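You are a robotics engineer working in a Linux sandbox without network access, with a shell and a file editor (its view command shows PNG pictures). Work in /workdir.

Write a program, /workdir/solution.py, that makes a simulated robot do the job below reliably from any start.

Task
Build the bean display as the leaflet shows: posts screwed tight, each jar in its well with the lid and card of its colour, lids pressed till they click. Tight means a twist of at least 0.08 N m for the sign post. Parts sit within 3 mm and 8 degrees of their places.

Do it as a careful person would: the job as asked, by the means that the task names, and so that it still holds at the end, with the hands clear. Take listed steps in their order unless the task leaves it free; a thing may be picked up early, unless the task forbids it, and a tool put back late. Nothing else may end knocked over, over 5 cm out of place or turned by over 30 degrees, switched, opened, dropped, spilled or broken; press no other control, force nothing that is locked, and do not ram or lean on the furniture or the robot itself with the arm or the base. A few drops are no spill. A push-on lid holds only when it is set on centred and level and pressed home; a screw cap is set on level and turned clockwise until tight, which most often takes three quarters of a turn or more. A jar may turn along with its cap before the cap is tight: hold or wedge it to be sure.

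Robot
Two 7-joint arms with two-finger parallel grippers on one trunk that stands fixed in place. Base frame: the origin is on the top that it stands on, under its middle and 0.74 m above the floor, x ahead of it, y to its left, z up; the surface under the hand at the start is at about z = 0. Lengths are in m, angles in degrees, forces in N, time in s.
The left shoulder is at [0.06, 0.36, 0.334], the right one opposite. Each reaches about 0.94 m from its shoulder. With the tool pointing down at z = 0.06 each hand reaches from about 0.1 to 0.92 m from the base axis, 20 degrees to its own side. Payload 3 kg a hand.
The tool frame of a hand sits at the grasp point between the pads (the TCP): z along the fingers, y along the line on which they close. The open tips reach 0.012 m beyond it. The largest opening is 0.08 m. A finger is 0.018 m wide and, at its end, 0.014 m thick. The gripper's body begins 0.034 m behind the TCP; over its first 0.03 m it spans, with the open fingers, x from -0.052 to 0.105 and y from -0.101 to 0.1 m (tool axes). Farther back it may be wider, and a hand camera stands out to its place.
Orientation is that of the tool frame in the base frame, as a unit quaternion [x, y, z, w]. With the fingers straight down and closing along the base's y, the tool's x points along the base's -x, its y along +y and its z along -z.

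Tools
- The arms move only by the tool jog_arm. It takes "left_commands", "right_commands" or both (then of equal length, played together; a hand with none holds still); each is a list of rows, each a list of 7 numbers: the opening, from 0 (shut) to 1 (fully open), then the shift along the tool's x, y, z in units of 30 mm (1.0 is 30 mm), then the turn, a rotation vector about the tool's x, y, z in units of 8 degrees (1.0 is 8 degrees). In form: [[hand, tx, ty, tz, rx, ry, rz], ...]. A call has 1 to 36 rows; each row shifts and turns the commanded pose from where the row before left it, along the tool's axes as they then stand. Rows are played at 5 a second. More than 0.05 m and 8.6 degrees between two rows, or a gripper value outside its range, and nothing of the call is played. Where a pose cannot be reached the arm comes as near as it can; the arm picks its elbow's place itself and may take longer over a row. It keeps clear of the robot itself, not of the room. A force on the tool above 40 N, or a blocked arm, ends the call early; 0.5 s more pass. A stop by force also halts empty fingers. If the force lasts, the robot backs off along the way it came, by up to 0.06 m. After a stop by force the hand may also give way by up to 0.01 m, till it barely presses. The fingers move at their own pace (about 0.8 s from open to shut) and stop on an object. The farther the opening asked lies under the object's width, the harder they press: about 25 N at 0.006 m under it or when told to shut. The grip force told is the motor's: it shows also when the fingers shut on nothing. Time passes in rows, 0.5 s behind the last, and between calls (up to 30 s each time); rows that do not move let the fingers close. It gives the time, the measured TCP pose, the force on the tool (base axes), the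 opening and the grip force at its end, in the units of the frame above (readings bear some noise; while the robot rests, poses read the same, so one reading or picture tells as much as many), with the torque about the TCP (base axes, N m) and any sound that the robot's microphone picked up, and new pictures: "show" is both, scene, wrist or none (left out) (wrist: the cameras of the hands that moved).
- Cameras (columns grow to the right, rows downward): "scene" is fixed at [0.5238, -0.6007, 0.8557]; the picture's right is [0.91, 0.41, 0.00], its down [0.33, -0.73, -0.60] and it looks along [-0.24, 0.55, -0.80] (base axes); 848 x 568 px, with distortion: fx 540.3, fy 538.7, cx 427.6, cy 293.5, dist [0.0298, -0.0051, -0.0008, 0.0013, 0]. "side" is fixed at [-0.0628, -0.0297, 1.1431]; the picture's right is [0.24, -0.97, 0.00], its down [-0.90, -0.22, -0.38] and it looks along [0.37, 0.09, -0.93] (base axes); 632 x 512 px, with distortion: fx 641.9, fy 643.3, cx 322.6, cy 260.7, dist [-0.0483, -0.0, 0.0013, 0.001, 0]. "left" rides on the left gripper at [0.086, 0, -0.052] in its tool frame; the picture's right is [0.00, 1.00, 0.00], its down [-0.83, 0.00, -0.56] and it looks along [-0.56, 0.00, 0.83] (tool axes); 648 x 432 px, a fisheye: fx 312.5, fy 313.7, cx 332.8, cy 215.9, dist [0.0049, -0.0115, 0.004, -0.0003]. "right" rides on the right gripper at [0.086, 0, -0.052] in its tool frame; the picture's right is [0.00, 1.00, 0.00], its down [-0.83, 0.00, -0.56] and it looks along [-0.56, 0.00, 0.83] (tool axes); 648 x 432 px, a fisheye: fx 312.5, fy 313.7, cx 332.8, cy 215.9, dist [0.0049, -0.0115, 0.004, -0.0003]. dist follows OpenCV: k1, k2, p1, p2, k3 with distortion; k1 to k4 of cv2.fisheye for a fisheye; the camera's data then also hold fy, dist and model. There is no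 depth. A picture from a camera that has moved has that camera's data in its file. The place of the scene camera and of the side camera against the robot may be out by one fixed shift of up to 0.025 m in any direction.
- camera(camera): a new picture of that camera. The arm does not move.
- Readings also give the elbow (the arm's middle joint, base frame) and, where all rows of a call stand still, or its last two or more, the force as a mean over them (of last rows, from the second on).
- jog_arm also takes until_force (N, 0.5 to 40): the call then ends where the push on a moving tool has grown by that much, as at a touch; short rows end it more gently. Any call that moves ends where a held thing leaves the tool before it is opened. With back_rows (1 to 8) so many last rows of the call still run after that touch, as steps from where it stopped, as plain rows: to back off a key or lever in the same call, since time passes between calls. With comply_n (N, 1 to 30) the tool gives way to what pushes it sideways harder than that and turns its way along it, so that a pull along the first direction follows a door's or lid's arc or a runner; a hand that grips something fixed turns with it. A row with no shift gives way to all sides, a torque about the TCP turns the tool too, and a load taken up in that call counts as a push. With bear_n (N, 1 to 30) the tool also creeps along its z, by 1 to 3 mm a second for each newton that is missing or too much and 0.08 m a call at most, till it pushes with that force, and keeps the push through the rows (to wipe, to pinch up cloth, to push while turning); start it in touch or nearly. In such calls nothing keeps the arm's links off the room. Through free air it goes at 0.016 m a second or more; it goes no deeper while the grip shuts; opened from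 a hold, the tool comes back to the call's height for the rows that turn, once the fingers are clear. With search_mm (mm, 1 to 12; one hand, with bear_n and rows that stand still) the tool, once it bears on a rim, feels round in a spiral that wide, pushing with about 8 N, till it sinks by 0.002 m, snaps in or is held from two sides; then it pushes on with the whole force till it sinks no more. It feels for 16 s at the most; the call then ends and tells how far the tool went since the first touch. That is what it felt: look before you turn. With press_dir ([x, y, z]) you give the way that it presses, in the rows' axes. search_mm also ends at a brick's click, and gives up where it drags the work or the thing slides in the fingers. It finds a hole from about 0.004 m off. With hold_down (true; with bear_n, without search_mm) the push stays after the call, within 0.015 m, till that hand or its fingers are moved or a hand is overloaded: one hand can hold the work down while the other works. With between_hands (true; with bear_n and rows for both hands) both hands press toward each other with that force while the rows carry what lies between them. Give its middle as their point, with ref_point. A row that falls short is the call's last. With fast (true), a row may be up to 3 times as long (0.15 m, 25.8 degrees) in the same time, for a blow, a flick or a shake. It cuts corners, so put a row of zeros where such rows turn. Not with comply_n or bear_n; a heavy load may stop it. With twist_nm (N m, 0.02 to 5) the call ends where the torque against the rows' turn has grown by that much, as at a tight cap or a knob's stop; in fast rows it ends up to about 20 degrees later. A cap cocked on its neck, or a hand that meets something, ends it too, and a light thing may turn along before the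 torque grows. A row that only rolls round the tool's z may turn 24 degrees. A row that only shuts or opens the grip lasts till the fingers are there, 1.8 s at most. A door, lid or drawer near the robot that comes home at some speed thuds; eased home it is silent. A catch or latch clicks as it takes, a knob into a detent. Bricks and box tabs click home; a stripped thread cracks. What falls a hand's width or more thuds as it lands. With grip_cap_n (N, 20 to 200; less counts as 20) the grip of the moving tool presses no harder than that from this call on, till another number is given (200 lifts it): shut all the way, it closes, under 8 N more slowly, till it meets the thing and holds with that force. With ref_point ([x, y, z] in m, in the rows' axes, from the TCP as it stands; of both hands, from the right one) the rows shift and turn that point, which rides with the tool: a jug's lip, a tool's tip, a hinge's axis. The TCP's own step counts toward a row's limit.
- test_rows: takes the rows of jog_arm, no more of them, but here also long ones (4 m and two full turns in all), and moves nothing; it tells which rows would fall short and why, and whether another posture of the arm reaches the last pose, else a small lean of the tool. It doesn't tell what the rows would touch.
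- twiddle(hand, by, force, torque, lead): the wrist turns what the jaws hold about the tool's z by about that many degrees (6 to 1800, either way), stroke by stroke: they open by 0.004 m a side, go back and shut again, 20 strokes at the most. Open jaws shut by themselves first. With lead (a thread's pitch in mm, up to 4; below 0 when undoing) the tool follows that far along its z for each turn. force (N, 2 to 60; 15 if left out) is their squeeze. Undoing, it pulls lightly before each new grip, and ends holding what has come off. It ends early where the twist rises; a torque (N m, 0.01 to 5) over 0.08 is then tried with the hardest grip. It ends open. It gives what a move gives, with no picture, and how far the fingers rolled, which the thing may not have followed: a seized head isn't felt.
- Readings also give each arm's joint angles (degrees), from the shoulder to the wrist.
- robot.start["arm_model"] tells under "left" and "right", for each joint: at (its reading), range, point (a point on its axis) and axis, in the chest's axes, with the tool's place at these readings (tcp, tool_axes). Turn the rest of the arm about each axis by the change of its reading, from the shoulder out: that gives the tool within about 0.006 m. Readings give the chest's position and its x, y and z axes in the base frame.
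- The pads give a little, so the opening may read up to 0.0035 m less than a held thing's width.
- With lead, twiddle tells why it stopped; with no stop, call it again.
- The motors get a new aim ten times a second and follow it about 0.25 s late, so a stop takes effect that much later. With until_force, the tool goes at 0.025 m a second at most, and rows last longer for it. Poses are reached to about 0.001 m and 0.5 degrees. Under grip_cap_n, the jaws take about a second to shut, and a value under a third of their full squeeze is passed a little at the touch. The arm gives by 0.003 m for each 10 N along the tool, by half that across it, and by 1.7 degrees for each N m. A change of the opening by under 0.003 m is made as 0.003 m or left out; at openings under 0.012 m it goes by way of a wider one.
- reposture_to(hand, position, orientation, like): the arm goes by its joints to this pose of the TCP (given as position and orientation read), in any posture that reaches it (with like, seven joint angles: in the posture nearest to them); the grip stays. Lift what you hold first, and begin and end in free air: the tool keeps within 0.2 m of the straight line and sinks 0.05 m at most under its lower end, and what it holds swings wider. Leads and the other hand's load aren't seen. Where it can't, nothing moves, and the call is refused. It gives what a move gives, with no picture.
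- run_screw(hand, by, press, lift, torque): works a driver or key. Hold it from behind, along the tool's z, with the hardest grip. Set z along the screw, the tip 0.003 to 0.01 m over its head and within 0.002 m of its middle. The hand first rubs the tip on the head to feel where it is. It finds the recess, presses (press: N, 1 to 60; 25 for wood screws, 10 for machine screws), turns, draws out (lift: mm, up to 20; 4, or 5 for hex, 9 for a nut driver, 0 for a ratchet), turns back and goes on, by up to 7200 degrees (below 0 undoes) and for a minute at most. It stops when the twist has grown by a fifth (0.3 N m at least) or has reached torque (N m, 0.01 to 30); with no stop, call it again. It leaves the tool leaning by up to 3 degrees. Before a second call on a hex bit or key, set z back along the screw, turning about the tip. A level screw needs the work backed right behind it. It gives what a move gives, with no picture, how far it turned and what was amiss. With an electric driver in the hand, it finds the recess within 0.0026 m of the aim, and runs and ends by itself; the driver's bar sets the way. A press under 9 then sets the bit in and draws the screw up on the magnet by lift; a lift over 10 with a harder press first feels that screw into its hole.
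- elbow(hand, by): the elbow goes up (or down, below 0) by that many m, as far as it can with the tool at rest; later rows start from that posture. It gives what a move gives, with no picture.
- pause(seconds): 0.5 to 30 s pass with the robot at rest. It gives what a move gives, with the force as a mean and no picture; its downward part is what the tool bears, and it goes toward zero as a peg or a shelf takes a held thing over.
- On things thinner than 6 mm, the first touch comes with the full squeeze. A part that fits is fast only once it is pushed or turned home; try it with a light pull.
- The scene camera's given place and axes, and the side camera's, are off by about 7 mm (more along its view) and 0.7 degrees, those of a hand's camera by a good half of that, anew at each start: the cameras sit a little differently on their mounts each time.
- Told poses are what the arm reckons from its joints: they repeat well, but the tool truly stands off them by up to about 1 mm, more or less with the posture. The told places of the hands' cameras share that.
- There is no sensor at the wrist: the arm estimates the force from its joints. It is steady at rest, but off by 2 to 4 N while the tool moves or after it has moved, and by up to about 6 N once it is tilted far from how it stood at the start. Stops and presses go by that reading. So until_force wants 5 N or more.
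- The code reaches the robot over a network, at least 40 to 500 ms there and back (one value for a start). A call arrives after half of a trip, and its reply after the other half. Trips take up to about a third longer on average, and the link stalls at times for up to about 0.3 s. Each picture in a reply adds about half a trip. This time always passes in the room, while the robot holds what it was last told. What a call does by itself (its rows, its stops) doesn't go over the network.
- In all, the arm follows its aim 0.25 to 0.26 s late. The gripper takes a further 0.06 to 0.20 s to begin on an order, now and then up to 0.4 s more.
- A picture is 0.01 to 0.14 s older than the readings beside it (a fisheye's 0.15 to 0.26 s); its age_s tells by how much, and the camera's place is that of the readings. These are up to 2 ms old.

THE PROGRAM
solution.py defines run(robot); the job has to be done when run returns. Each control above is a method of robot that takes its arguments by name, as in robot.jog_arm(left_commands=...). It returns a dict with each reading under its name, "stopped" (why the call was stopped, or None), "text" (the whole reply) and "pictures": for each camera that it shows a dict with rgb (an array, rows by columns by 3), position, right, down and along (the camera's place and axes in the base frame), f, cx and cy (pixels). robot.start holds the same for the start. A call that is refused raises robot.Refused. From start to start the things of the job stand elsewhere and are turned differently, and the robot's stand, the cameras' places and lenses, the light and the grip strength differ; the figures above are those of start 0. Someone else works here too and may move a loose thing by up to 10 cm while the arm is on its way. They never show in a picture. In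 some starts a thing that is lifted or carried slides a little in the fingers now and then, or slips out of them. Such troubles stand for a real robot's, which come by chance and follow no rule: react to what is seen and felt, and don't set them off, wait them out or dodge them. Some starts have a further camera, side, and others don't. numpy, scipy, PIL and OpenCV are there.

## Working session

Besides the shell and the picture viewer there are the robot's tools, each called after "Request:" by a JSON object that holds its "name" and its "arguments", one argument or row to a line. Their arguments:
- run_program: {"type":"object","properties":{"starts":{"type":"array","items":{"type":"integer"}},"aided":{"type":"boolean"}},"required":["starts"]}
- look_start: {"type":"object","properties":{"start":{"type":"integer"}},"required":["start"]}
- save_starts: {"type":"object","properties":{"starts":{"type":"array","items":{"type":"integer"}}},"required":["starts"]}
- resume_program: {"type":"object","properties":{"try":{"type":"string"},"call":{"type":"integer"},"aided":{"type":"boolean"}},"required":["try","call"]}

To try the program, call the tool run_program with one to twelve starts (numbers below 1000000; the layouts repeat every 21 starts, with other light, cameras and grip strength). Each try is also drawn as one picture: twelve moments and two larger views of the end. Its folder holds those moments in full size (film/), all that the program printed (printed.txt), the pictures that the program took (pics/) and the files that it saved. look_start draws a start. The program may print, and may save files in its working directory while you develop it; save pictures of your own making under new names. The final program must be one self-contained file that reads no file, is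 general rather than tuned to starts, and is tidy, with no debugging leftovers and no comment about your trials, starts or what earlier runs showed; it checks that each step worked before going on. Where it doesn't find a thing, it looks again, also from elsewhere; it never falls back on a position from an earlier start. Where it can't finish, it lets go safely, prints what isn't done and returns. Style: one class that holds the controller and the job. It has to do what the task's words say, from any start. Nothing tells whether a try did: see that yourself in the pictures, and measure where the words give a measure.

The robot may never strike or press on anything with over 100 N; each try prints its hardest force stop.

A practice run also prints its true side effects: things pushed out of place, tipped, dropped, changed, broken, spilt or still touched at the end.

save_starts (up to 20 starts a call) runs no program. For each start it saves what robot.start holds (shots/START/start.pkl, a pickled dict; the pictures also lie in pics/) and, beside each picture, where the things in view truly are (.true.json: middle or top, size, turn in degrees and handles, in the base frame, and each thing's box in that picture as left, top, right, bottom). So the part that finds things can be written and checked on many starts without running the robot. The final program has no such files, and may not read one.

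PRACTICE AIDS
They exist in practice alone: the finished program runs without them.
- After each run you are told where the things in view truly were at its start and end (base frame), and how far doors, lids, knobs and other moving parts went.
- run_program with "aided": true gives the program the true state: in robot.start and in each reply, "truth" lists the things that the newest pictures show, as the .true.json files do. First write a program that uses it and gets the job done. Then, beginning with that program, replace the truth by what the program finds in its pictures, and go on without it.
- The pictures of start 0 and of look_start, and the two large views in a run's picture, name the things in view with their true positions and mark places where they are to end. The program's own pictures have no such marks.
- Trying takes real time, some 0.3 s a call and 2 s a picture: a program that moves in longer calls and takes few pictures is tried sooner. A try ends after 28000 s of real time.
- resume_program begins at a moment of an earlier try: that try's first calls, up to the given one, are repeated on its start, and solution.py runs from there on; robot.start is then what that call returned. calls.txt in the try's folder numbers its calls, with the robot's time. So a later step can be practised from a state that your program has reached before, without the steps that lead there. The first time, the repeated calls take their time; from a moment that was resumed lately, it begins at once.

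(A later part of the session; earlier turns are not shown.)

```bash
cd /workdir/dev; cat p3_motion.py p4_look.py
```

```text
class BeanDisplay:
    """The controller and the job."""

    def __init__(self, robot):
        self.robot = robot
        self.readings = dict(robot.start)
        self.arms = {hand: arm_from(robot.start, hand) for hand in HANDS}
        self.opening = {hand: FULL_OPENING for hand in HANDS}
        self.aim = {hand: self.pose(hand) for hand in HANDS}
        self.mount = {hand: np.zeros(6) for hand in HANDS}
        self.held = {hand: None for hand in HANDS}
        self.things = []
        self.sites = []
        self.balked = {hand: [] for hand in HANDS}
        self.base = None
        self.order = []
        self.last_stance = None
        self.grey = {}
        self.heard = ""
        self.surveyed = False
        self.random = np.random.default_rng(0)

    # ------------------------------------------------------------------------------------ readings

    def call(self, control, **arguments):
        reply = getattr(self.robot, control)(**arguments)
        self.readings.update(reply)
        self.heard += str(reply.get("heard", ""))
        return reply

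    def pose(self, hand):
        return (np.array(self.readings[hand + "_position"]),
                Rotation.from_quat(self.readings[hand + "_orientation"]).as_matrix())

    def joints(self, hand):
        return np.array(self.readings[hand + "_joint angles"])

    def width(self, hand):
        return self.readings[hand + "_width"]

    def push(self, hand):
        return np.array(self.readings[hand + "_contact_force"])

    # --------------------------------------------------------------------------------- short moves

    def jog(self, hand, rows, **options):
        """Plays rows of (shift in m, turn in degrees) and keeps track of the commanded pose."""
        p, R = self.aim[hand]
        commands = []
        for shift, turn in rows:
            commands.append([float(v) for v in (self.opening[hand] / FULL_OPENING,
                                                *np.divide(shift, 0.03), *np.divide(turn, 8))])
            p, R = p + R @ shift, R @ turn_matrix(turn)
        reply = self.call("jog_arm", **{hand + "_commands": commands}, **options)
        real_p, real_R = self.pose(hand)
        astray = np.linalg.norm(real_p - p) > 0.004 or np.linalg.norm(turn_vector(real_R @ R.T)) > 2
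        self.aim[hand] = (real_p, real_R) if reply["stopped"] or astray or "bear_n" in options else (p, R)
        return reply

    def stand(self, hand, rows=1, **options):
        return self.jog(hand, [(np.zeros(3), np.zeros(3))] * rows, **options)

    def move(self, hand, p, R=None, step=0.02, **options):
        """Moves the tool in a straight line, by at most step a row."""
        p0, R0 = self.aim[hand]
        turn = np.zeros(3) if R is None else turn_vector(R0.T @ R)
        count = int(np.clip(np.ceil(max(np.linalg.norm(p - p0) / step, np.linalg.norm(turn) / 6)), 1, 34))
        rows = [((R0 @ turn_matrix(turn * i / count)).T @ (p - p0) / count, turn / count) for i in range(count)]
        return self.jog(hand, rows, **options)

    def set_opening(self, hand, opening, **options):
        self.opening[hand] = float(np.clip(opening, 0, FULL_OPENING))
        return self.stand(hand, **options)

    # ---------------------------------------------------------------------------------- clearances

    def in_hands(self):
        """The things that the hands hold, brought up to where they now are."""
        for hand, thing in self.held.items():
            if thing is not None:
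                p, R = self.pose(hand)
                thing.p, thing.R = p + R @ thing.grip.p, R @ thing.grip.R
        return [thing for thing in self.held.values() if thing is not None]

    def bulks(self, without=(), within=None):
        """The solids of all that stands about, less the given things and those right at a point."""
        gone = [*without, *self.held.values()]
        return [piece for thing in self.things if not any(thing is other for other in gone)
                for piece in bulk_of(thing) if within is None or distance_to(piece, within) > 0.01]

    def solids(self, without=()):
        """All that an arm must keep off; the wall on the right and the next bench lie by the base."""
        middle = self.base.p[1] if self.base else 0.08
        sides = [solid([0.3, min(middle - 0.72, -0.62) - 0.5, 0.5], [1.5, 0.5, 1]),
                 solid([0.3, middle + 0.74 + 0.5, 0], [1.5, 0.5, 0.35])]
        return ROOM + MAST + sides + self.bulks(without) + ([] if self.surveyed else UNSEEN)

    def load_balls(self, hand, opening=None):
        """The hand and what it holds, in the tool frame."""
        thing = self.held[hand]
        if thing is None:
            return hand_balls(hand, self.opening[hand] if opening is None else opening)
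        balls = balls_of(thing.kind)
        balls[:, :3] = balls[:, :3] @ thing.grip.R.T + thing.grip.p
        return np.vstack([hand_balls(hand, self.width(hand)), balls])

    def hand_gap(self, balls, p, R, solids):
        return gap_to(solids + FEET, balls[:, :3] @ np.swapaxes(R, 1, 2) + p[:, None], balls[:, 3])

    def arm_gap(self, hand, q, solids, other=True):
        """How clear the links are of the room, and they and the hand of the robot, less a margin."""
        arm = self.arms[hand]
        p, R = tool_pose(arm, q)
        coarse = hand_balls(hand, FULL_OPENING)
        coarse = np.vstack([coarse[coarse[:, 3] > 0.012], [[0, y, -0.005, 0.02] for y in (-0.045, 0, 0.045)]])
        centres = np.concatenate([link_balls(arm, q), coarse[:, :3] @ np.swapaxes(R, 1, 2) + p[:, None]], 1)
        radii = np.r_[arm.balls[:, 3], coarse[:, 3]]
        link = np.r_[arm.link, np.full(len(coarse), 6)]
        upper, lower, stout = link <= 1, link >= 5, (link >= 4) & (radii > 0.04)
        gaps = [gap_to(solids, centres[:, link < 6], radii[link < 6]),
                gap_to(FEET, centres[:, stout], radii[stout]),
                gap_between(centres[:, lower], radii[lower], centres[:, upper], radii[upper])]
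        if other is not False:
            mate = self.mate(hand)
            posture = (self.joints(mate) if other is True else other)[None]
            mate_p, mate_R = tool_pose(self.arms[mate], posture)
            load = self.load_balls(mate)
            load = load[(load[:, 3] > 0.0085) | (np.arange(len(load)) % 12 == 0)]
            others = np.vstack([link_balls(self.arms[mate], posture)[0], load[:, :3] @ mate_R[0].T + mate_p])
            gaps.append(gap_between(centres, radii, others, np.r_[self.arms[mate].balls[:, 3], load[:, 3]]) - 0.01)
        return np.min(gaps, 0) - 0.008

    def posture_gap(self, hand, q, other=True):
        solids = self.solids()
        return np.minimum(self.arm_gap(hand, q, solids, other),
                          self.hand_gap(self.load_balls(hand), *tool_pose(self.arms[hand], q), solids))

    @staticmethod
    def mate(hand):
        return HANDS[1 - HANDS.index(hand)]

    def postures_for(self, hand, p, R, solids, other=False):
        """For each pose the easiest clear posture, and its cost, which is infinite if there is none."""
        arm = self.arms[hand]
        seeds = seed_postures(arm, hand, p, R)
        count = seeds.shape[1]
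        q, reached = solve_arm(arm, seeds.reshape(-1, 7), np.repeat(p, count, 0), np.repeat(R, count, 0))
        reached &= np.abs(q[:, 4]) < WRIST_ROLL
        cost = np.full(len(q), np.inf)
        if reached.any():
            gap = self.arm_gap(hand, q[reached], solids, other)
            cost[reached] = np.where(gap > 0, strain(arm, q[reached]) + 2 * np.clip(1 - gap / 0.03, 0, 1), np.inf)
        best = cost.reshape(-1, count).argmin(1) + count * np.arange(len(p))
        return q[best], cost[best]

    # ----------------------------------------------------------------------------------- long ways

    def leg(self, hand, a, b):
        """Postures from a to b, close enough to check; what is carried stays upright."""
        arm, thing = self.arms[hand], self.held[hand]
        hops = int(np.ceil(max(1, np.max(np.abs(b - a) / [40, 40, 50, 40, 60, 50, 110]))))
        stops = np.linspace(a, b, hops + 1)
        while True:
            dense = np.concatenate([np.linspace(u, v, 10, endpoint=False) for u, v in zip(stops, stops[1:])])
            if thing is None or lean(tool_pose(arm, dense)[1] @ thing.grip.R).max() < 10 + lean(
                    tool_pose(arm, stops[[0, -1]])[1] @ thing.grip.R).max():
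                return stops[1:], dense
            if len(stops) > 9:
                return None
            stops = np.linspace(a, b, 2 * len(stops) - 1)
            p, R = tool_pose(arm, stops[1:-1])
            stops[1:-1] = solve_arm(arm, stops[1:-1], p, levelled(R, thing.grip.R[:, 2]), 12)[0]

    def way_points(self, hand, start, goal, spread):
        """Postures through which a way may lead: over both ends, between them and at random."""
        arm, thing = self.arms[hand], self.held[hand]
        share = np.r_[0, 0, 0, 1, 1, 1, 0.5, 0.5, 0.5, self.random.random(spread)]
        q = start + share[:, None] * (goal - start)
        p, R = tool_pose(arm, q)
        p[:, 2] += np.r_[[0.06, 0.12, 0.2] * 3, self.random.uniform(0.05, 0.3, spread)]
        p[9:, :2] += self.random.normal([0.05, 0], 0.1, (spread, 2))
        q[9:] += self.random.random((spread, 1)) ** 2 * (FOLDED - q[9:]) * [0.5, 1, 1, 1, 1, 1, 0]
        if thing is not None:
            R = levelled(R, thing.grip.R[:, 2])
        q = solve_arm(arm, q, p, R, 15)[0]
        if thing is not None:
            q = q[lean(tool_pose(arm, q)[1] @ thing.grip.R) < 5]
        return q[self.posture_gap(hand, q) > 0.015] if len(q) else q

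    def find_way(self, hand, goal):
        """The stops of a short clear way to a posture, or None."""
        start = self.joints(hand)
        ends = self.posture_gap(hand, np.array([start, goal]))
        for spread, margin in ((0, 0.02), (25, 0.02), (50, 0.012), (80, 0.006)) if ends[1] > 0 else ():
            nodes = np.vstack([start, goal, self.way_points(hand, start, goal, spread)])
            gaps = self.posture_gap(hand, nodes)
            queue, done = [(0.0, 0.0, 0, 0, [])], set()
            while queue:
                _, length, node, before, stops = heapq.heappop(queue)
                if node in done:
                    continue
                if node != before:
                    leg = self.leg(hand, nodes[before], nodes[node])
                    if leg is None:
                        continue
                    along = np.linspace(0, 1, len(leg[1]), endpoint=False)
                    needed = np.minimum(margin, np.minimum(gaps[before] - 0.003 + 2 * margin * along,
                                                           gaps[node] - 0.003 + 2 * margin * (1 - along)))
                    if (self.posture_gap(hand, leg[1]) < needed).any():
                        continue
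                    stops = stops + list(leg[0])
                if node == 1:
                    return stops
                done.add(node)
                for onward in set(range(len(nodes))) - done:
                    so_far = length + np.linalg.norm(nodes[onward] - nodes[node]) + 15
                    heapq.heappush(queue, (so_far + np.linalg.norm(nodes[onward] - goal), so_far, onward, node, stops))
        return None

    def give_way(self, hand, posture):
        """Folds an arm up where it is far from the other, as that stands and on its way to a posture."""
        arm, mate = self.arms[hand], self.mate(hand)
        choices = np.array([[turn, lift, 0, elbow, 0, 85, 0] for turn in range(-60, 61, 20)
                            for lift, elbow in ((-40, 135), (-35, 95), (-20, 70))], float)
        way = np.linspace(self.joints(mate), posture, 4)
        others = np.vstack([*link_balls(self.arms[mate], way), tool_pose(self.arms[mate], way)[0]])
        own = np.concatenate([link_balls(arm, choices)[:, arm.link >= 3], tool_pose(arm, choices)[0][:, None]], 1)
        apart = gap_between(own, np.zeros(own.shape[1]), others, 0.0)
        room = [self.arm_gap(mate, posture[None], [], choice)[0] for choice in choices]
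        cost = (np.linalg.norm(choices - self.joints(hand), axis=1) / 2000 - np.minimum(apart, 0.45)
                - 20 * np.minimum(room, 0.025))
        clear = self.posture_gap(hand, choices) > 0.03
        for goal in choices[clear][np.argsort(cost[clear])]:
            if np.abs(goal - self.joints(hand)).max() < 10 or self.follow(hand, self.find_way(hand, goal)):
                return

    def travel(self, hand, goal):
        """Takes the arm to a posture, with the other arm out of the way; False if it didn't get there."""
        mate, load = self.mate(hand), self.held[hand]
        crowded = self.posture_gap(hand, goal[None])[0] < self.posture_gap(hand, goal[None], False)[0] - 0.01
        for attempt in range(3):
            if (crowded or attempt) and self.held[mate] is None:
                self.give_way(mate, goal)
            if self.follow(hand, self.find_way(hand, goal)):
                return True
            if load is not None and not self.holds(hand, load.kind):
                break
        return False

    def follow(self, hand, stops):
        return stops is not None and all(self.hop(hand, q) for q in stops)

    def hop(self, hand, q, halvings=2):
        """Goes by the joints to a near posture; in shorter hops if the robot refuses."""
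        p, R = tool_pose(self.arms[hand], q[None])
        try:
            reply = self.call("reposture_to", hand=hand, position=p[0].tolist(), like=q.tolist(),
                              orientation=Rotation.from_matrix(R[0]).as_quat().tolist())
        except self.robot.Refused:
            return halvings > 0 and all(self.hop(hand, stop, halvings - 1) for stop in ((self.joints(hand) + q) / 2, q))
        self.aim[hand] = self.pose(hand) if reply["stopped"] else (p[0], R[0])
        return not reply["stopped"]

    # ------------------------------------------------------------------------------------- looking

    def look(self, hand):
        """A new picture from a hand's camera, taken once the arm has settled."""
        picture = self.stand(hand, 2, show="wrist")["pictures"][hand]
        rgb = picture["rgb"].astype(np.float32)
        if hand not in self.grey:
            tints = rgb[20:280:4, 80:-80:4].reshape(-1, 3) + 1
            self.grey[hand] = np.median(tints / tints[:, 1:2], 0)
        axes = np.array([picture["right"], picture["down"], picture["along"]]).T
        view = Record(hand=hand, rgb=rgb / self.grey[hand], maps={}, told_p=np.array(picture["position"]),
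                      told_R=Rotation.from_matrix(axes).as_matrix(), lens=np.r_[picture["dist"][::-1], 1],
                      focal=np.array([picture["f"], picture["fy"]]), centre=np.array([picture["cx"], picture["cy"]]),
                      solids=placed(hand_solids(self.width(hand)), *self.pose(hand))
                      + self.robot_solids(hand, self.joints(hand)))
        return mounted(view, self.mount[hand])

    def robot_solids(self, hand, q):
        """The parts of the robot that may stand in the way of a hand's camera."""
        mate = self.mate(hand)
        solids = FEET + MAST + placed(hand_solids(self.width(mate)), *self.pose(mate))
        for arm, posture, last in ((self.arms[hand], q, 3), (self.arms[mate], self.joints(mate), 6)):
            solids += [solid(centre, [0.85 * radius] * 3, 0.85 * radius) for centre, radius, link
                       in zip(link_balls(arm, posture[None])[0], arm.balls[:, 3], arm.link) if link <= last]
        return solids

    def look_from(self, hand, eyes, R, target=None, penalty=0.0):
        """The view from the easiest of some camera places that has the target in sight, or None."""
        busy = self.held[self.mate(hand)] is not None
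        q, cost = self.postures_for(hand, eyes - R @ CAMERA_AT, R, self.solids(), busy)
        usable = np.flatnonzero(cost < 1.6)
        cost = cost + penalty + np.linalg.norm(q - self.joints(hand), axis=1) / 250
        for i in sorted(usable, key=lambda i: cost[i]):
            if self.posture_gap(hand, q[i:i + 1], busy)[0] < 0.015:
                continue
            if target is not None and hidden(eyes[i], target[None], FEET + MAST + self.bulks(within=target))[0]:
                continue
            if self.travel(hand, q[i]):
                return self.look(hand)
        return None

    def look_at(self, hand, target, distance, unlike=(), pitches=(0, 17, 34)):
        """A view of a point, with the camera turned otherwise than in the given views; or None."""
        R = np.array([pointing_down(yaw, pitch) for yaw in range(0, 360, 30) for pitch in pitches])
        along = R @ CAMERA_ALONG
        penalty = sum(3 * np.exp(-((along - view.R[:, 2]) ** 2).sum(1) / 0.15
                                 - ((R[:, :, 1] - view.R[:, 0]) ** 2).sum(1) / 1.5) for view in unlike)
        return self.look_from(hand, target - distance * along, R, target, penalty)

    def look_down(self, hand, x, y, z, pitch):
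        return self.look_from(hand, np.array([[x, y, z]]), pointing_down(0, pitch)[None])

    def register(self, view):
        """Shifts a view by what the base shows its place to be off."""
        solids = self.bulks([self.base]) + [piece for thing in self.in_hands() for piece in bulk_of(thing, 0.003)]
        seen = fit([view], self.base, free(0.001, 0.001, 0.0007, 0.15, 0.15, 0.2),
                   reaches(view, self.base.p, 0.003), solids)
        if seen.match > 0.5 and seen.cover > 0.08:
            turn = self.base.R @ seen.R.T
            view.p, view.R = self.base.p + turn @ (view.p - seen.p), turn @ view.R
        return view

    # ----------------------------------------------------------------------------------- the survey

    def sight_base(self, view, base):
        seen = fit([view], base, free(0.02, 0.02, 0.02, 2, 2, 3), (14, 8, 4, 2.5, 2), [])
        return seen if seen.match > 0.7 and seen.cover > 0.55 else None

    def find_base(self):
        for hand, x, y in (("right", 0.26, -0.02), ("left", 0.26, 0.1), ("right", 0.36, -0.2), ("left", 0.38, 0.0)):
            view = self.look_down(hand, x, y, 0.42, 34)
            seen = view and self.sight_base(view, find_bar([view], "base", "wood", BASE_HALF, BASE_TOP))
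            if seen:
                self.base = part("base", seen.p * [1, 1, 0], spin(UP, heading(seen.R)))
                self.things.append(self.base)
                return view
        raise RuntimeError("the base was not found")

    def survey_side(self, hand, views):
        """Adds views of the base from all round and of one side of the table; calibrates the camera on them."""
        side, middle = SIDE[hand], self.base.p[1]
        for _ in range(5):
            view = self.look_at(hand, self.base.p + BASE_TOP * UP, 0.3, [v for v in views if v.hand == hand])
            views += [view] if view else []
        for place in ((0.18, side * 0.14, 0.34, 34), (0.42, middle + side * 0.08, 0.40, 10),
                      (0.44, middle + side * 0.33, 0.38, 25), (0.26, middle + side * 0.48, 0.36, 34)):
            view = self.look_down(hand, *place)
            views += [view] if view else []
        own = [view for view in views if view.hand == hand]
        sightings = [(view, seen) for view in own if (seen := self.sight_base(view, self.base))]
        if len(sightings) < 3:
            raise RuntimeError(f"the {hand} camera could not be calibrated on the base")
        self.mount[hand], p, R = solve_mount(*zip(*sightings))
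        for view in own:
            mounted(view, self.mount[hand])
        return p, R

    def identify(self, views, wanted, found):
        """Adds the wanted parts that the views show to those found, and returns those still wanted."""
        missing = []
        for kind, colour, count in wanted:
            places = [thing for thing in search(views, kind, colour, bulk_of(self.base))
                      if certainty(thing) > (0.7 if kind == "disc" else 0.45)]
            if len(places) < count:
                missing.append((kind, colour, count))
            else:
                found += places[:count]
        return missing

    def sweep(self):
        """Closer views of the table, spot by spot."""
        for x, y in ((0.47, -0.1), (0.1, 0.15), (0.1, -0.15), (0.35, -0.33), (0.35, 0.33), (0.5, 0.25),
                     (0.15, 0.42), (0.15, -0.42), (0.5, -0.4), (0.5, 0.45)):
            target = np.array([x, self.base.p[1] + y, 0.03])
            views = [self.look_at(hand, target, 0.34, pitches=(5, 17)) for hand in HANDS]
            yield [view for view in views if view]

    def survey(self):
        """Finds the base, calibrates both cameras, finds all the parts and reads the leaflet."""
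        for hand in HANDS:
            p = self.aim[hand][0]
            self.move(hand, np.array([min(p[0], 0.5), p[1], max(p[2], 0.33)]), step=0.04)
        views = [self.find_base()]
        poses = [self.survey_side(hand, views) for hand in reversed(HANDS)]
        self.base.p = np.mean([p for p, _ in poses], 0)
        self.base.R = spin(UP, np.mean([heading(R) for _, R in poses]))
        found, further = [], self.sweep()
        missing = self.identify(views, WANTED, found)
        while missing and (more := next(further, None)) is not None:
            views += more
            missing = self.identify(views, missing, found)
        if missing:
            raise RuntimeError("not found: " + ", ".join(f"{colour or 'a'} {kind}" for kind, colour, _ in missing))
        self.things += [thing for thing in found if thing.kind != "disc"]
        self.read_leaflet([thing for thing in found if thing.kind == "disc"])
        posts, cards = self.all_of("post"), self.all_of("card")
        for kind, contents, lengthwise in (("holder", posts, posts[0].p - posts[1].p),
                                           ("rack", cards, sum(card.R[:, 1] for card in cards))):
            self.things.append(part(kind, *midway(contents, lengthwise)))
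            for thing in contents:
                thing.host = self.things[-1]
        self.surveyed = True

    def read_leaflet(self, discs):
        """Takes the colours' order, from left to right, and the leaflet's own place from its view from above."""
        discs = sorted(discs, key=lambda disc: -disc.p[1])
        if any(abs(np.linalg.norm(a.p - b.p) - DISC_PITCH) > 0.005 for a, b in zip(discs, discs[1:])):
            raise RuntimeError("the leaflet could not be read")
        self.order = [disc.colour for disc in discs]
        p, R = midway(discs, discs[0].p - discs[-1].p)
        self.things.append(part("leaflet", p - R @ DISCS_AT, R))

    def all_of(self, kind):
        return [thing for thing in self.things if thing.kind == kind]
```

```bash
cd /workdir/dev; cat p5_plan.py p6_handle.py
```

```text
    # ------------------------------------------------------------------------------------ planning

    def stances(self, hand, thing, grips, play, solids):
        """For those grips that have one, the easiest way for a hand to come straight down to a thing."""
        how, arm = HANDLING[thing.kind], self.arms[hand]
        p, R = (np.concatenate(column) for column in zip(*(tool_at(thing, grip, how.turns) for grip in grips)))
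        rise = (how.depth + RISE) * UP
        balls = hand_balls(hand, max(how.width + play, NARROWEST))
        centres = balls[:, :3] @ np.swapaxes(R, 1, 2) + p[:, None]
        near = [body for body in solids + FEET if distance_to(body, p[0]) < 0.25]
        clear, cost = np.arange(len(p)), np.zeros(len(p))
        for body in sorted(near, key=lambda body: distance_to(body, p[0])):
            gap = np.min([gap_to([body], centres[clear] + share * rise, balls[:, 3], 0.02)
                          for share in (0, 0.15, 0.4, 0.7, 1)], 0)
            cost[clear] += 3 * (1 - gap / 0.02) ** 4
            clear = clear[gap > 0.001]
            if not len(clear):
                return []
        p, R = p[clear], R[clear]
        above, effort = self.postures_for(hand, p + rise, R, solids)
        below, reached = solve_arm(arm, above, p, R, 12, ease=False)
        reached &= self.arm_gap(hand, below, solids, False) > 0
        middle = thing.p + thing.R @ BULK[thing.kind][-1].centre
        unseen = hidden(middle, p + rise + R @ CAMERA_AT, [body for body in near if distance_to(body, middle) > 0.005])
        cost = (cost[clear] + np.where(reached, (effort + strain(arm, below)) / 2, np.inf) + unseen
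                + np.linalg.norm(above - self.joints(hand), axis=1) / 500
                + sum(6 * np.exp(-((above - tried) ** 2).sum(1) / 40 ** 2) for tried in self.balked[hand]))
        best = {clear[i] // len(how.turns): i for i in np.argsort(-cost) if np.isfinite(cost[i])}
        return [Record(hand=hand, grip=grips[number], turn=how.turns[clear[i] % len(how.turns)], above=above[i],
                       play=play, cost=cost[i]) for number, i in best.items()]

    def putting_stances(self, hand, site, grips, solids):
        released = altered(site, p=site.p + CARD_SLIDE * (site.kind == "card") * UP)
        return self.stances(hand, released, grips, RELEASE_PLAY, solids)

    def plan(self, thing, site, solids):
        """The best stance from which to take a thing so that it can also be put on a site, or None."""
        play, plans = APPROACH_PLAY / (1 + (root(thing) is self.base)), []
        for low, high in ((0, 1), (1, 2.5), (2.5, np.inf)):
            grips = [grip for grip in grips_for(thing.kind) if low <= grip.cost < high]
            for hand in HANDS if grips and all(plan.cost > 2 * low + 2 for plan in plans) else ():
                takes = self.stances(hand, thing, grips, play, solids + bulk_of(thing))
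                puts = takes and self.putting_stances(hand, site, [take.grip for take in takes], solids)
                plans += [altered(take, cost=take.grip.cost + take.cost + put.cost, site=site, put=put)
                          for take in takes for put in puts if put.grip is take.grip]
        return min(plans, key=lambda plan: plan.cost, default=None)

    def easiest_stance(self, thing, grips, solids):
        """The best stance of either hand from which to grip a thing where it is, or None."""
        stances = [stance for hand in HANDS
                   for stance in self.stances(hand, thing, grips, APPROACH_PLAY, solids + bulk_of(thing))]
        return min(stances, key=lambda stance: stance.cost + stance.grip.cost, default=None)

    def standing_on(self, site):
        return [thing for thing in self.all_of(site.kind) if np.linalg.norm(thing.p - site.p) < 0.012]

    def spare_sites(self, thing, site, solids):
        """Where a thing can be put down meanwhile: a card in a free slot, others on open table."""
        if thing.kind in ("card", "post"):
            return [altered(other) for other in self.sites
                    if other.kind == thing.kind and other is not site and not self.standing_on(other)]
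        spots = np.mgrid[0.12:0.56:0.02, -0.48:0.49:0.02, :1].reshape(3, -1).T + self.base.p * EY
        balls, R = balls_of(thing.kind), spin(UP, heading(thing.R))
        room = gap_to(solids[1:] + FEET, spots[:, None] + balls[:, :3] @ R.T, balls[:, 3], 0.09)
        chosen = []
        for i in np.argsort(0.1 * np.linalg.norm(spots - [0.38, self.base.p[1], 0], axis=1) - room):
            if room[i] > 0.015 and len(chosen) < 5 and all(np.linalg.norm(spots[i] - p) > 0.1 for p in chosen):
                chosen.append(spots[i])
        return [part(thing.kind, p, R, thing.colour) for p in chosen]

    def relay(self, thing, site, solids, later):
        """A plan that takes a thing to a spare site from which, among the later solids, it can go on."""
        for spare in self.spare_sites(thing, site, solids + later[1:]):
            plan = self.plan(spare, site, later) and self.plan(thing, spare, solids)
            if plan:
                return plan
        return None

    # ------------------------------------------------------------------------------- keeping track

    def sight(self, views, thing, freedom, error, without=()):
        """A copy of a known thing, fitted to views in which it may be off by so much."""
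        solids = self.bulks([thing, *without]) + [piece for other in self.in_hands() if other is not thing
                                                  for piece in bulk_of(other, 0.001)]
        return fit(views, thing, freedom, reaches(views[0], thing.p, error), solids)

    def displace(self, thing, p, R):
        """Puts a thing at a new pose, with what it sits on and all else that sits there or is to."""
        origin, turn, bottom = thing.p, spin(UP, heading(R) - heading(thing.R)), root(thing)
        for other in self.things + self.sites:
            if root(other) is bottom:
                other.p, other.R = p + turn @ (other.p - origin), turn @ other.R

    def track_base(self, view):
        """Follows the base, which is loose; False if the view shows that it is not where it was."""
        seen = self.sight([view], self.base, free(0.0015, 0.0015, 0, 0, 0, 0.4), 0.003)
        if seen.match > 0.5 and seen.cover > 0.06:
            self.displace(self.base, seen.p, seen.R)
        return seen.match > 0.3 or seen.cover < 0.1

    def refind_base(self):
        """Finds the base anew, with all that stands on it, after it was moved."""
        p, R, views = self.base.p, self.base.R, []
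        for hand in 2 * [hand for hand in HANDS if self.held[hand] is None]:
            view = self.look_at(hand, p + BASE_TOP * UP, 0.34, views)
            if view:
                views.append(view)
                rough = find_bar(views, "base", "wood", BASE_HALF, BASE_TOP)
                self.displace(self.base, rough.p, rough.R)
                seen = self.sight(views, self.base, sliding("base", 0.008), 0.014)
                if seen.match > 0.6 and seen.cover > 0.35:
                    return self.displace(self.base, seen.p, seen.R)
                self.displace(self.base, p, R)
        raise RuntimeError("the base was lost")

    def relocate(self, thing):
        """Finds a loose thing anew, first round where it was; False if it is nowhere to be seen."""
        views, middle = [], thing.p * [1, 1, 0] + 0.03 * UP
        hands = sorted(HANDS, key=lambda hand: np.linalg.norm(self.pose(hand)[0] - middle))
        close = ([self.look_at(hand, middle, distance, views)] for hand in hands for distance in (0.26, 0.33, 0.3))
        for more in itertools.chain(close, self.sweep()):
            views += [view for view in more if view]
            if len(views) < 2:
                continue
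            if self.confirms(views, thing):
                return True
            for seen in search(views, thing.kind, thing.colour, self.bulks([thing])):
                if certainty(seen) > 0.5 and seen.cover > 1.1 and all(
                        np.linalg.norm(seen.p - other.p) > 0.015 for other in self.all_of(thing.kind) if other is not thing):
                    if thing.host is not None and root(thing) is not self.base:
                        self.displace(thing, seen.p, seen.R)
                    else:
                        thing.p, thing.R, thing.sunk, thing.host = seen.p, seen.R, seen.sunk, None
                    return True
        return False

    def confirms(self, views, thing):
        """Whether the views show a thing about where it is thought to be; if so, its place is brought up to date."""
        seen = self.sight(views, thing, sliding(thing.kind, 0.003), 0.005)
        if seen.match > 0.45 and seen.cover > 0.15:
            thing.p, thing.R = seen.p, seen.R
        thing.match, thing.cover = seen.match, seen.cover
        return seen.match > 0.45 and seen.cover > 0.15

    def holds(self, hand, kind):
        return abs(self.width(hand) - HANDLING[kind].width + 0.0004) < 0.002

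    def sight_load(self, hand, views):
        """Measures how a held thing sits between the fingers; returns by how much it had slid."""
        thing, (tcp, axes) = self.held[hand], self.pose(hand)
        self.in_hands()
        sightings = []
        for slide in (1, 6):
            turns = axes.T * [[0.2], [slide], [0.2 * (thing.kind in ("card", "sign"))]]
            freedom = np.vstack([np.c_[0.001 * np.vstack([axes.T, slide * UP]), np.zeros((4, 3))],
                                 np.c_[np.radians(np.cross(turns, thing.p - tcp)), turns]])
            sightings.append(self.sight(views, thing, freedom, 0.002 + 0.002 * slide))
        seen = sightings[int(sightings[1].match > sightings[0].match + 0.1)]
        if seen.match < 0.4:
            return 0.0
        thing.grip = Record(p=(seen.p - tcp) @ axes, R=axes.T @ seen.R)
        return np.linalg.norm(seen.p - thing.p) + 0.05 * np.linalg.norm(np.radians(turn_vector(seen.R @ thing.R.T)))

    # ----------------------------------------------------------------------- taking and letting go

    def descend(self, thing, stance):
        """Goes down from above a thing to its grip; back up, and False, if something is in the way."""
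        hand, (p, R) = stance.hand, tool_at(thing, stance.grip, stance.turn)
        if not self.move(hand, p + 0.03 * UP, R, step=0.012, until_force=10)["stopped"]:
            self.move(hand, p, R, step=0.004, until_force=9)
        arrived = np.linalg.norm(self.pose(hand)[0] - p) < 0.003
        if not arrived:
            self.rise(hand, thing.kind)
        return arrived

    def reach(self, thing, stance, trusting):
        """Brings the open fingers round a thing; False if it isn't there or they don't get there."""
        hand = stance.hand
        self.set_opening(hand, max(HANDLING[thing.kind].width + stance.play, NARROWEST))
        if self.travel(hand, stance.above):
            if not self.confirms([self.look(hand)], thing) and (thing.cover > 0.3 or not trusting):
                return False
            if self.descend(thing, stance):
                return True
        self.balked[hand].append(stance.above)
        return False

    def take(self, thing, stance, trusting):
        """Grips a thing and lifts it; False if it was not caught."""
        hand = stance.hand
        if not self.reach(thing, stance, trusting):
            return False
        opening = self.opening[hand]
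        self.set_opening(hand, 0, rows=2)
        if self.holds(hand, thing.kind):
            tcp, axes = self.pose(hand)
            thing.grip = Record(p=(thing.p - tcp) @ axes * [1, 0, 1], R=stance.grip.R)
            thing.origin = altered(thing, origin=None)
            self.held[hand], thing.sunk, thing.host = thing, 0.0, None
        else:
            self.set_opening(hand, opening)
        self.rise(hand, thing.kind)
        return self.held[hand] is not None

    def rise(self, hand, kind):
        steps = [0.004] * 5 + [(HANDLING[kind].depth + RISE - 0.02) / 6] * 6
        self.jog(hand, [(step * UP @ self.aim[hand][1], np.zeros(3)) for step in steps])

    def let_go(self, hand):
        thing = self.held[hand]
        self.in_hands()
        self.held[hand] = None
        self.set_opening(hand, max(HANDLING[thing.kind].width + RELEASE_PLAY, NARROWEST), rows=2)
        self.rise(hand, thing.kind)

    # ------------------------------------------------------------------------------------- seating

    def bear(self, hand, force, **options):
        """Presses straight down and takes the load off again; returns the height that the tool sank to."""
        down = -UP @ self.pose(hand)[1]
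        self.stand(hand, 12, bear_n=force, press_dir=down.tolist(), **options)
        height = self.pose(hand)[0][2]
        for _ in range(2):
            self.jog(hand, [(-down * GIVE * max(self.push(hand)[2], 0), np.zeros(3))])
            self.aim[hand] = self.pose(hand)
        return height

    def watch_sign(self, hand):
        """A view of the sign's end, which only the other hand's camera can have; or None."""
        mate = self.mate(hand)
        end = self.base.p + self.base.R @ [HOLE_X, SIDE[mate] * HOLE_Y, BASE_TOP + WOOD + PIN + HOVER]
        for distance in (0.2, 0.27):
            view = self.look_at(mate, end, distance)
            if view:
                return self.register(view)
        return None

    def take_aim(self, hand, site, planned):
        """Brings the held thing over a site; returns the tool's pose that seats it, or None."""
        thing, how = self.held[hand], HANDLING[site.kind]
        for _ in range(4):
            if not self.holds(hand, thing.kind):
                return None
            stance = self.last_stance = [*self.putting_stances(hand, site, [thing.grip], self.solids()), planned][0]
            if not self.travel(hand, stance.above):
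                self.balked[hand].append(stance.above)
                continue
            p, R = tool_at(site, thing.grip, stance.turn)
            self.move(hand, p + (how.depth + HOVER) * UP, R, step=0.012, until_force=10)
            views = [self.look(hand)]
            if not self.holds(hand, thing.kind):
                return None
            if not self.track_base(views[0]):
                self.rise(hand, thing.kind)
                self.refind_base()
                continue
            if thing.kind == "sign" and root(site) is self.base:
                views += filter(None, [self.watch_sign(hand)])
            if self.sight_load(hand, views) < 0.005:
                return tool_at(self.centred(site, views[0]), thing.grip, stance.turn)
            self.rise(hand, thing.kind)
        return None

    def centred(self, site, view):
        """A site as it lies on its jar or its pin, which have some play."""
        if site.host is None or site.host.kind not in ("jar", "post"):
            return site
        host = site.host.thing
        shown = altered(host, kind="pin") if host.kind == "post" else host
        seen = self.sight([view], shown, sliding(host.kind, 0.001), 0.003, [host])
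        return altered(site, p=np.r_[(seen if seen.match > 0.5 and seen.cover > 0.3 else host).p[:2], site.p[2]])

    def lower(self, hand, site, p, R):
        """Lowers the held thing into its seat, feeling round where it is caught; whether it got in."""
        how = HANDLING[site.kind]
        end = p + CARD_SLIDE * UP if site.kind == "card" else p - 0.002 * UP
        enough = max(end[2], p[2]) + how.short
        for peck in PECKS if site.kind == "post" else PECKS[:1]:
            aside = R @ peck * [1, 1, 0]
            self.move(hand, p + aside + (how.depth + 0.003) * UP, R, step=0.004, until_force=12)
            touched = self.move(hand, end + aside, R, step=0.0015, until_force=7)["stopped"]
            height = self.pose(hand)[0][2]
            if height < enough or not touched or not self.holds(hand, site.kind):
                break
        if height > enough and touched and site.kind != "post" and site.host and self.holds(hand, site.kind):
            height = self.bear(hand, 8, search_mm=3)
            if site.kind == "card" and height < end[2]:
                self.move(hand, np.r_[self.aim[hand][0][:2], end[2]], step=0.003)
        return height < enough and self.holds(hand, site.kind)

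    def screw(self, hand):
        """Turns the post between the fingers until it is tight; whether it is."""
        start, rolled, tight = self.pose(hand)[0], 0.0, False
        for force, torque in ((20, 1.2), (20, 1.2), (60, 1.05), (60, 1.05)):
            reply = self.call("twiddle", hand=hand, by=1.25 * THREAD_TURN - min(rolled, THREAD_TURN), force=force,
                              torque=torque * TIGHT, lead=THREAD_PITCH)
            self.aim[hand], self.opening[hand] = self.pose(hand), self.width(hand)
            rolled += reply.get("fingers rolled", 0)
            tight = "torque asked" in str(reply["stopped"])
            if tight and rolled > 0.9 * THREAD_TURN:
                break
            self.move(hand, np.r_[start[:2], self.aim[hand][0][2]])
        if tight:
            self.call("twiddle", hand=hand, by=40, force=20, torque=1.6 * TIGHT)
            self.aim[hand], self.opening[hand] = self.pose(hand), self.width(hand)
        return tight

    def press_home(self, hand, card):
        """Pushes a card down with the shut fingertips, as near its middle as they can get; whether it is home."""
        self.set_opening(hand, 0)
        R = self.aim[hand][1]
        tip = R @ [-0.009 * np.sign(R[2, 0].round(1)), 0, 0.012]
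        shifts = np.array([0, 1, -1, 2, -2, 3, -3, 4, -4]) * 0.006
        goals = card.p + 2 * CARD_HALF[2] * UP - tip + shifts[:, None] * card.R[:, 1]
        gaps = np.min([self.hand_gap(self.load_balls(hand), goals + rise * UP, np.tile(R, (len(goals), 1, 1)),
                                     self.solids([card])) for rise in (0, 0.015, 0.03, 0.05)], 0)
        goal = goals[np.argmax(np.minimum(gaps, 0.003) - 0.01 * np.abs(shifts))]
        self.move(hand, np.r_[goal[:2], self.aim[hand][0][2]], until_force=10)
        self.move(hand, goal + 0.018 * UP, step=0.012, until_force=10)
        touched = self.move(hand, goal - 0.004 * UP, step=0.002, until_force=6)["stopped"]
        height = self.pose(hand)[0][2]
        if touched and height > goal[2] + 0.002:
            height = self.bear(hand, 14)
        self.rise(hand, "card")
        return bool(touched) and height < goal[2] + 0.0025

    def put(self, hand, site, planned):
        """Seats the held thing on a site, makes it fast where that is its place, and lets go."""
        thing, self.heard = self.held[hand], ""
        final = any(site is other for other in self.sites)
        for _ in range(4):
            aim = self.take_aim(hand, site, planned)
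            if aim is None:
                return False
            seated = self.lower(hand, site, *aim)
            if seated and final and site.kind == "lid":
                self.bear(hand, CLICK_FORCE)
                seated = "snap" in self.heard or "click" in self.heard
            if seated:
                if final and site.kind == "post" and lean(self.pose(hand)[1] * [1, -1, -1]) < 2:
                    site.tight = self.screw(hand)
                self.let_go(hand)
                thing.p, thing.R, thing.sunk, thing.host = site.p, site.R, site.sunk, site.host
                thing.parked = not final
                return True
            self.balked[hand].append(self.last_stance.above)
            self.rise(hand, site.kind)
        return False

    def sits(self, thing, view):
        """Whether a view shows a thing upright in its place."""
        yaw = 1.5 * (thing.kind in ("card", "sign"))
        seen = self.sight([view], thing, free(0.002, 0.002, 0.002, 1.5, 1.5, yaw), 0.005)
        middle = BULK[thing.kind][-1].centre
        off = seen.p + seen.R @ middle - thing.p - thing.R @ middle
        return seen.match > 0.4 and seen.cover > 0.15 and np.linalg.norm(off) < 0.004 and lean(seen.R) < 5
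```

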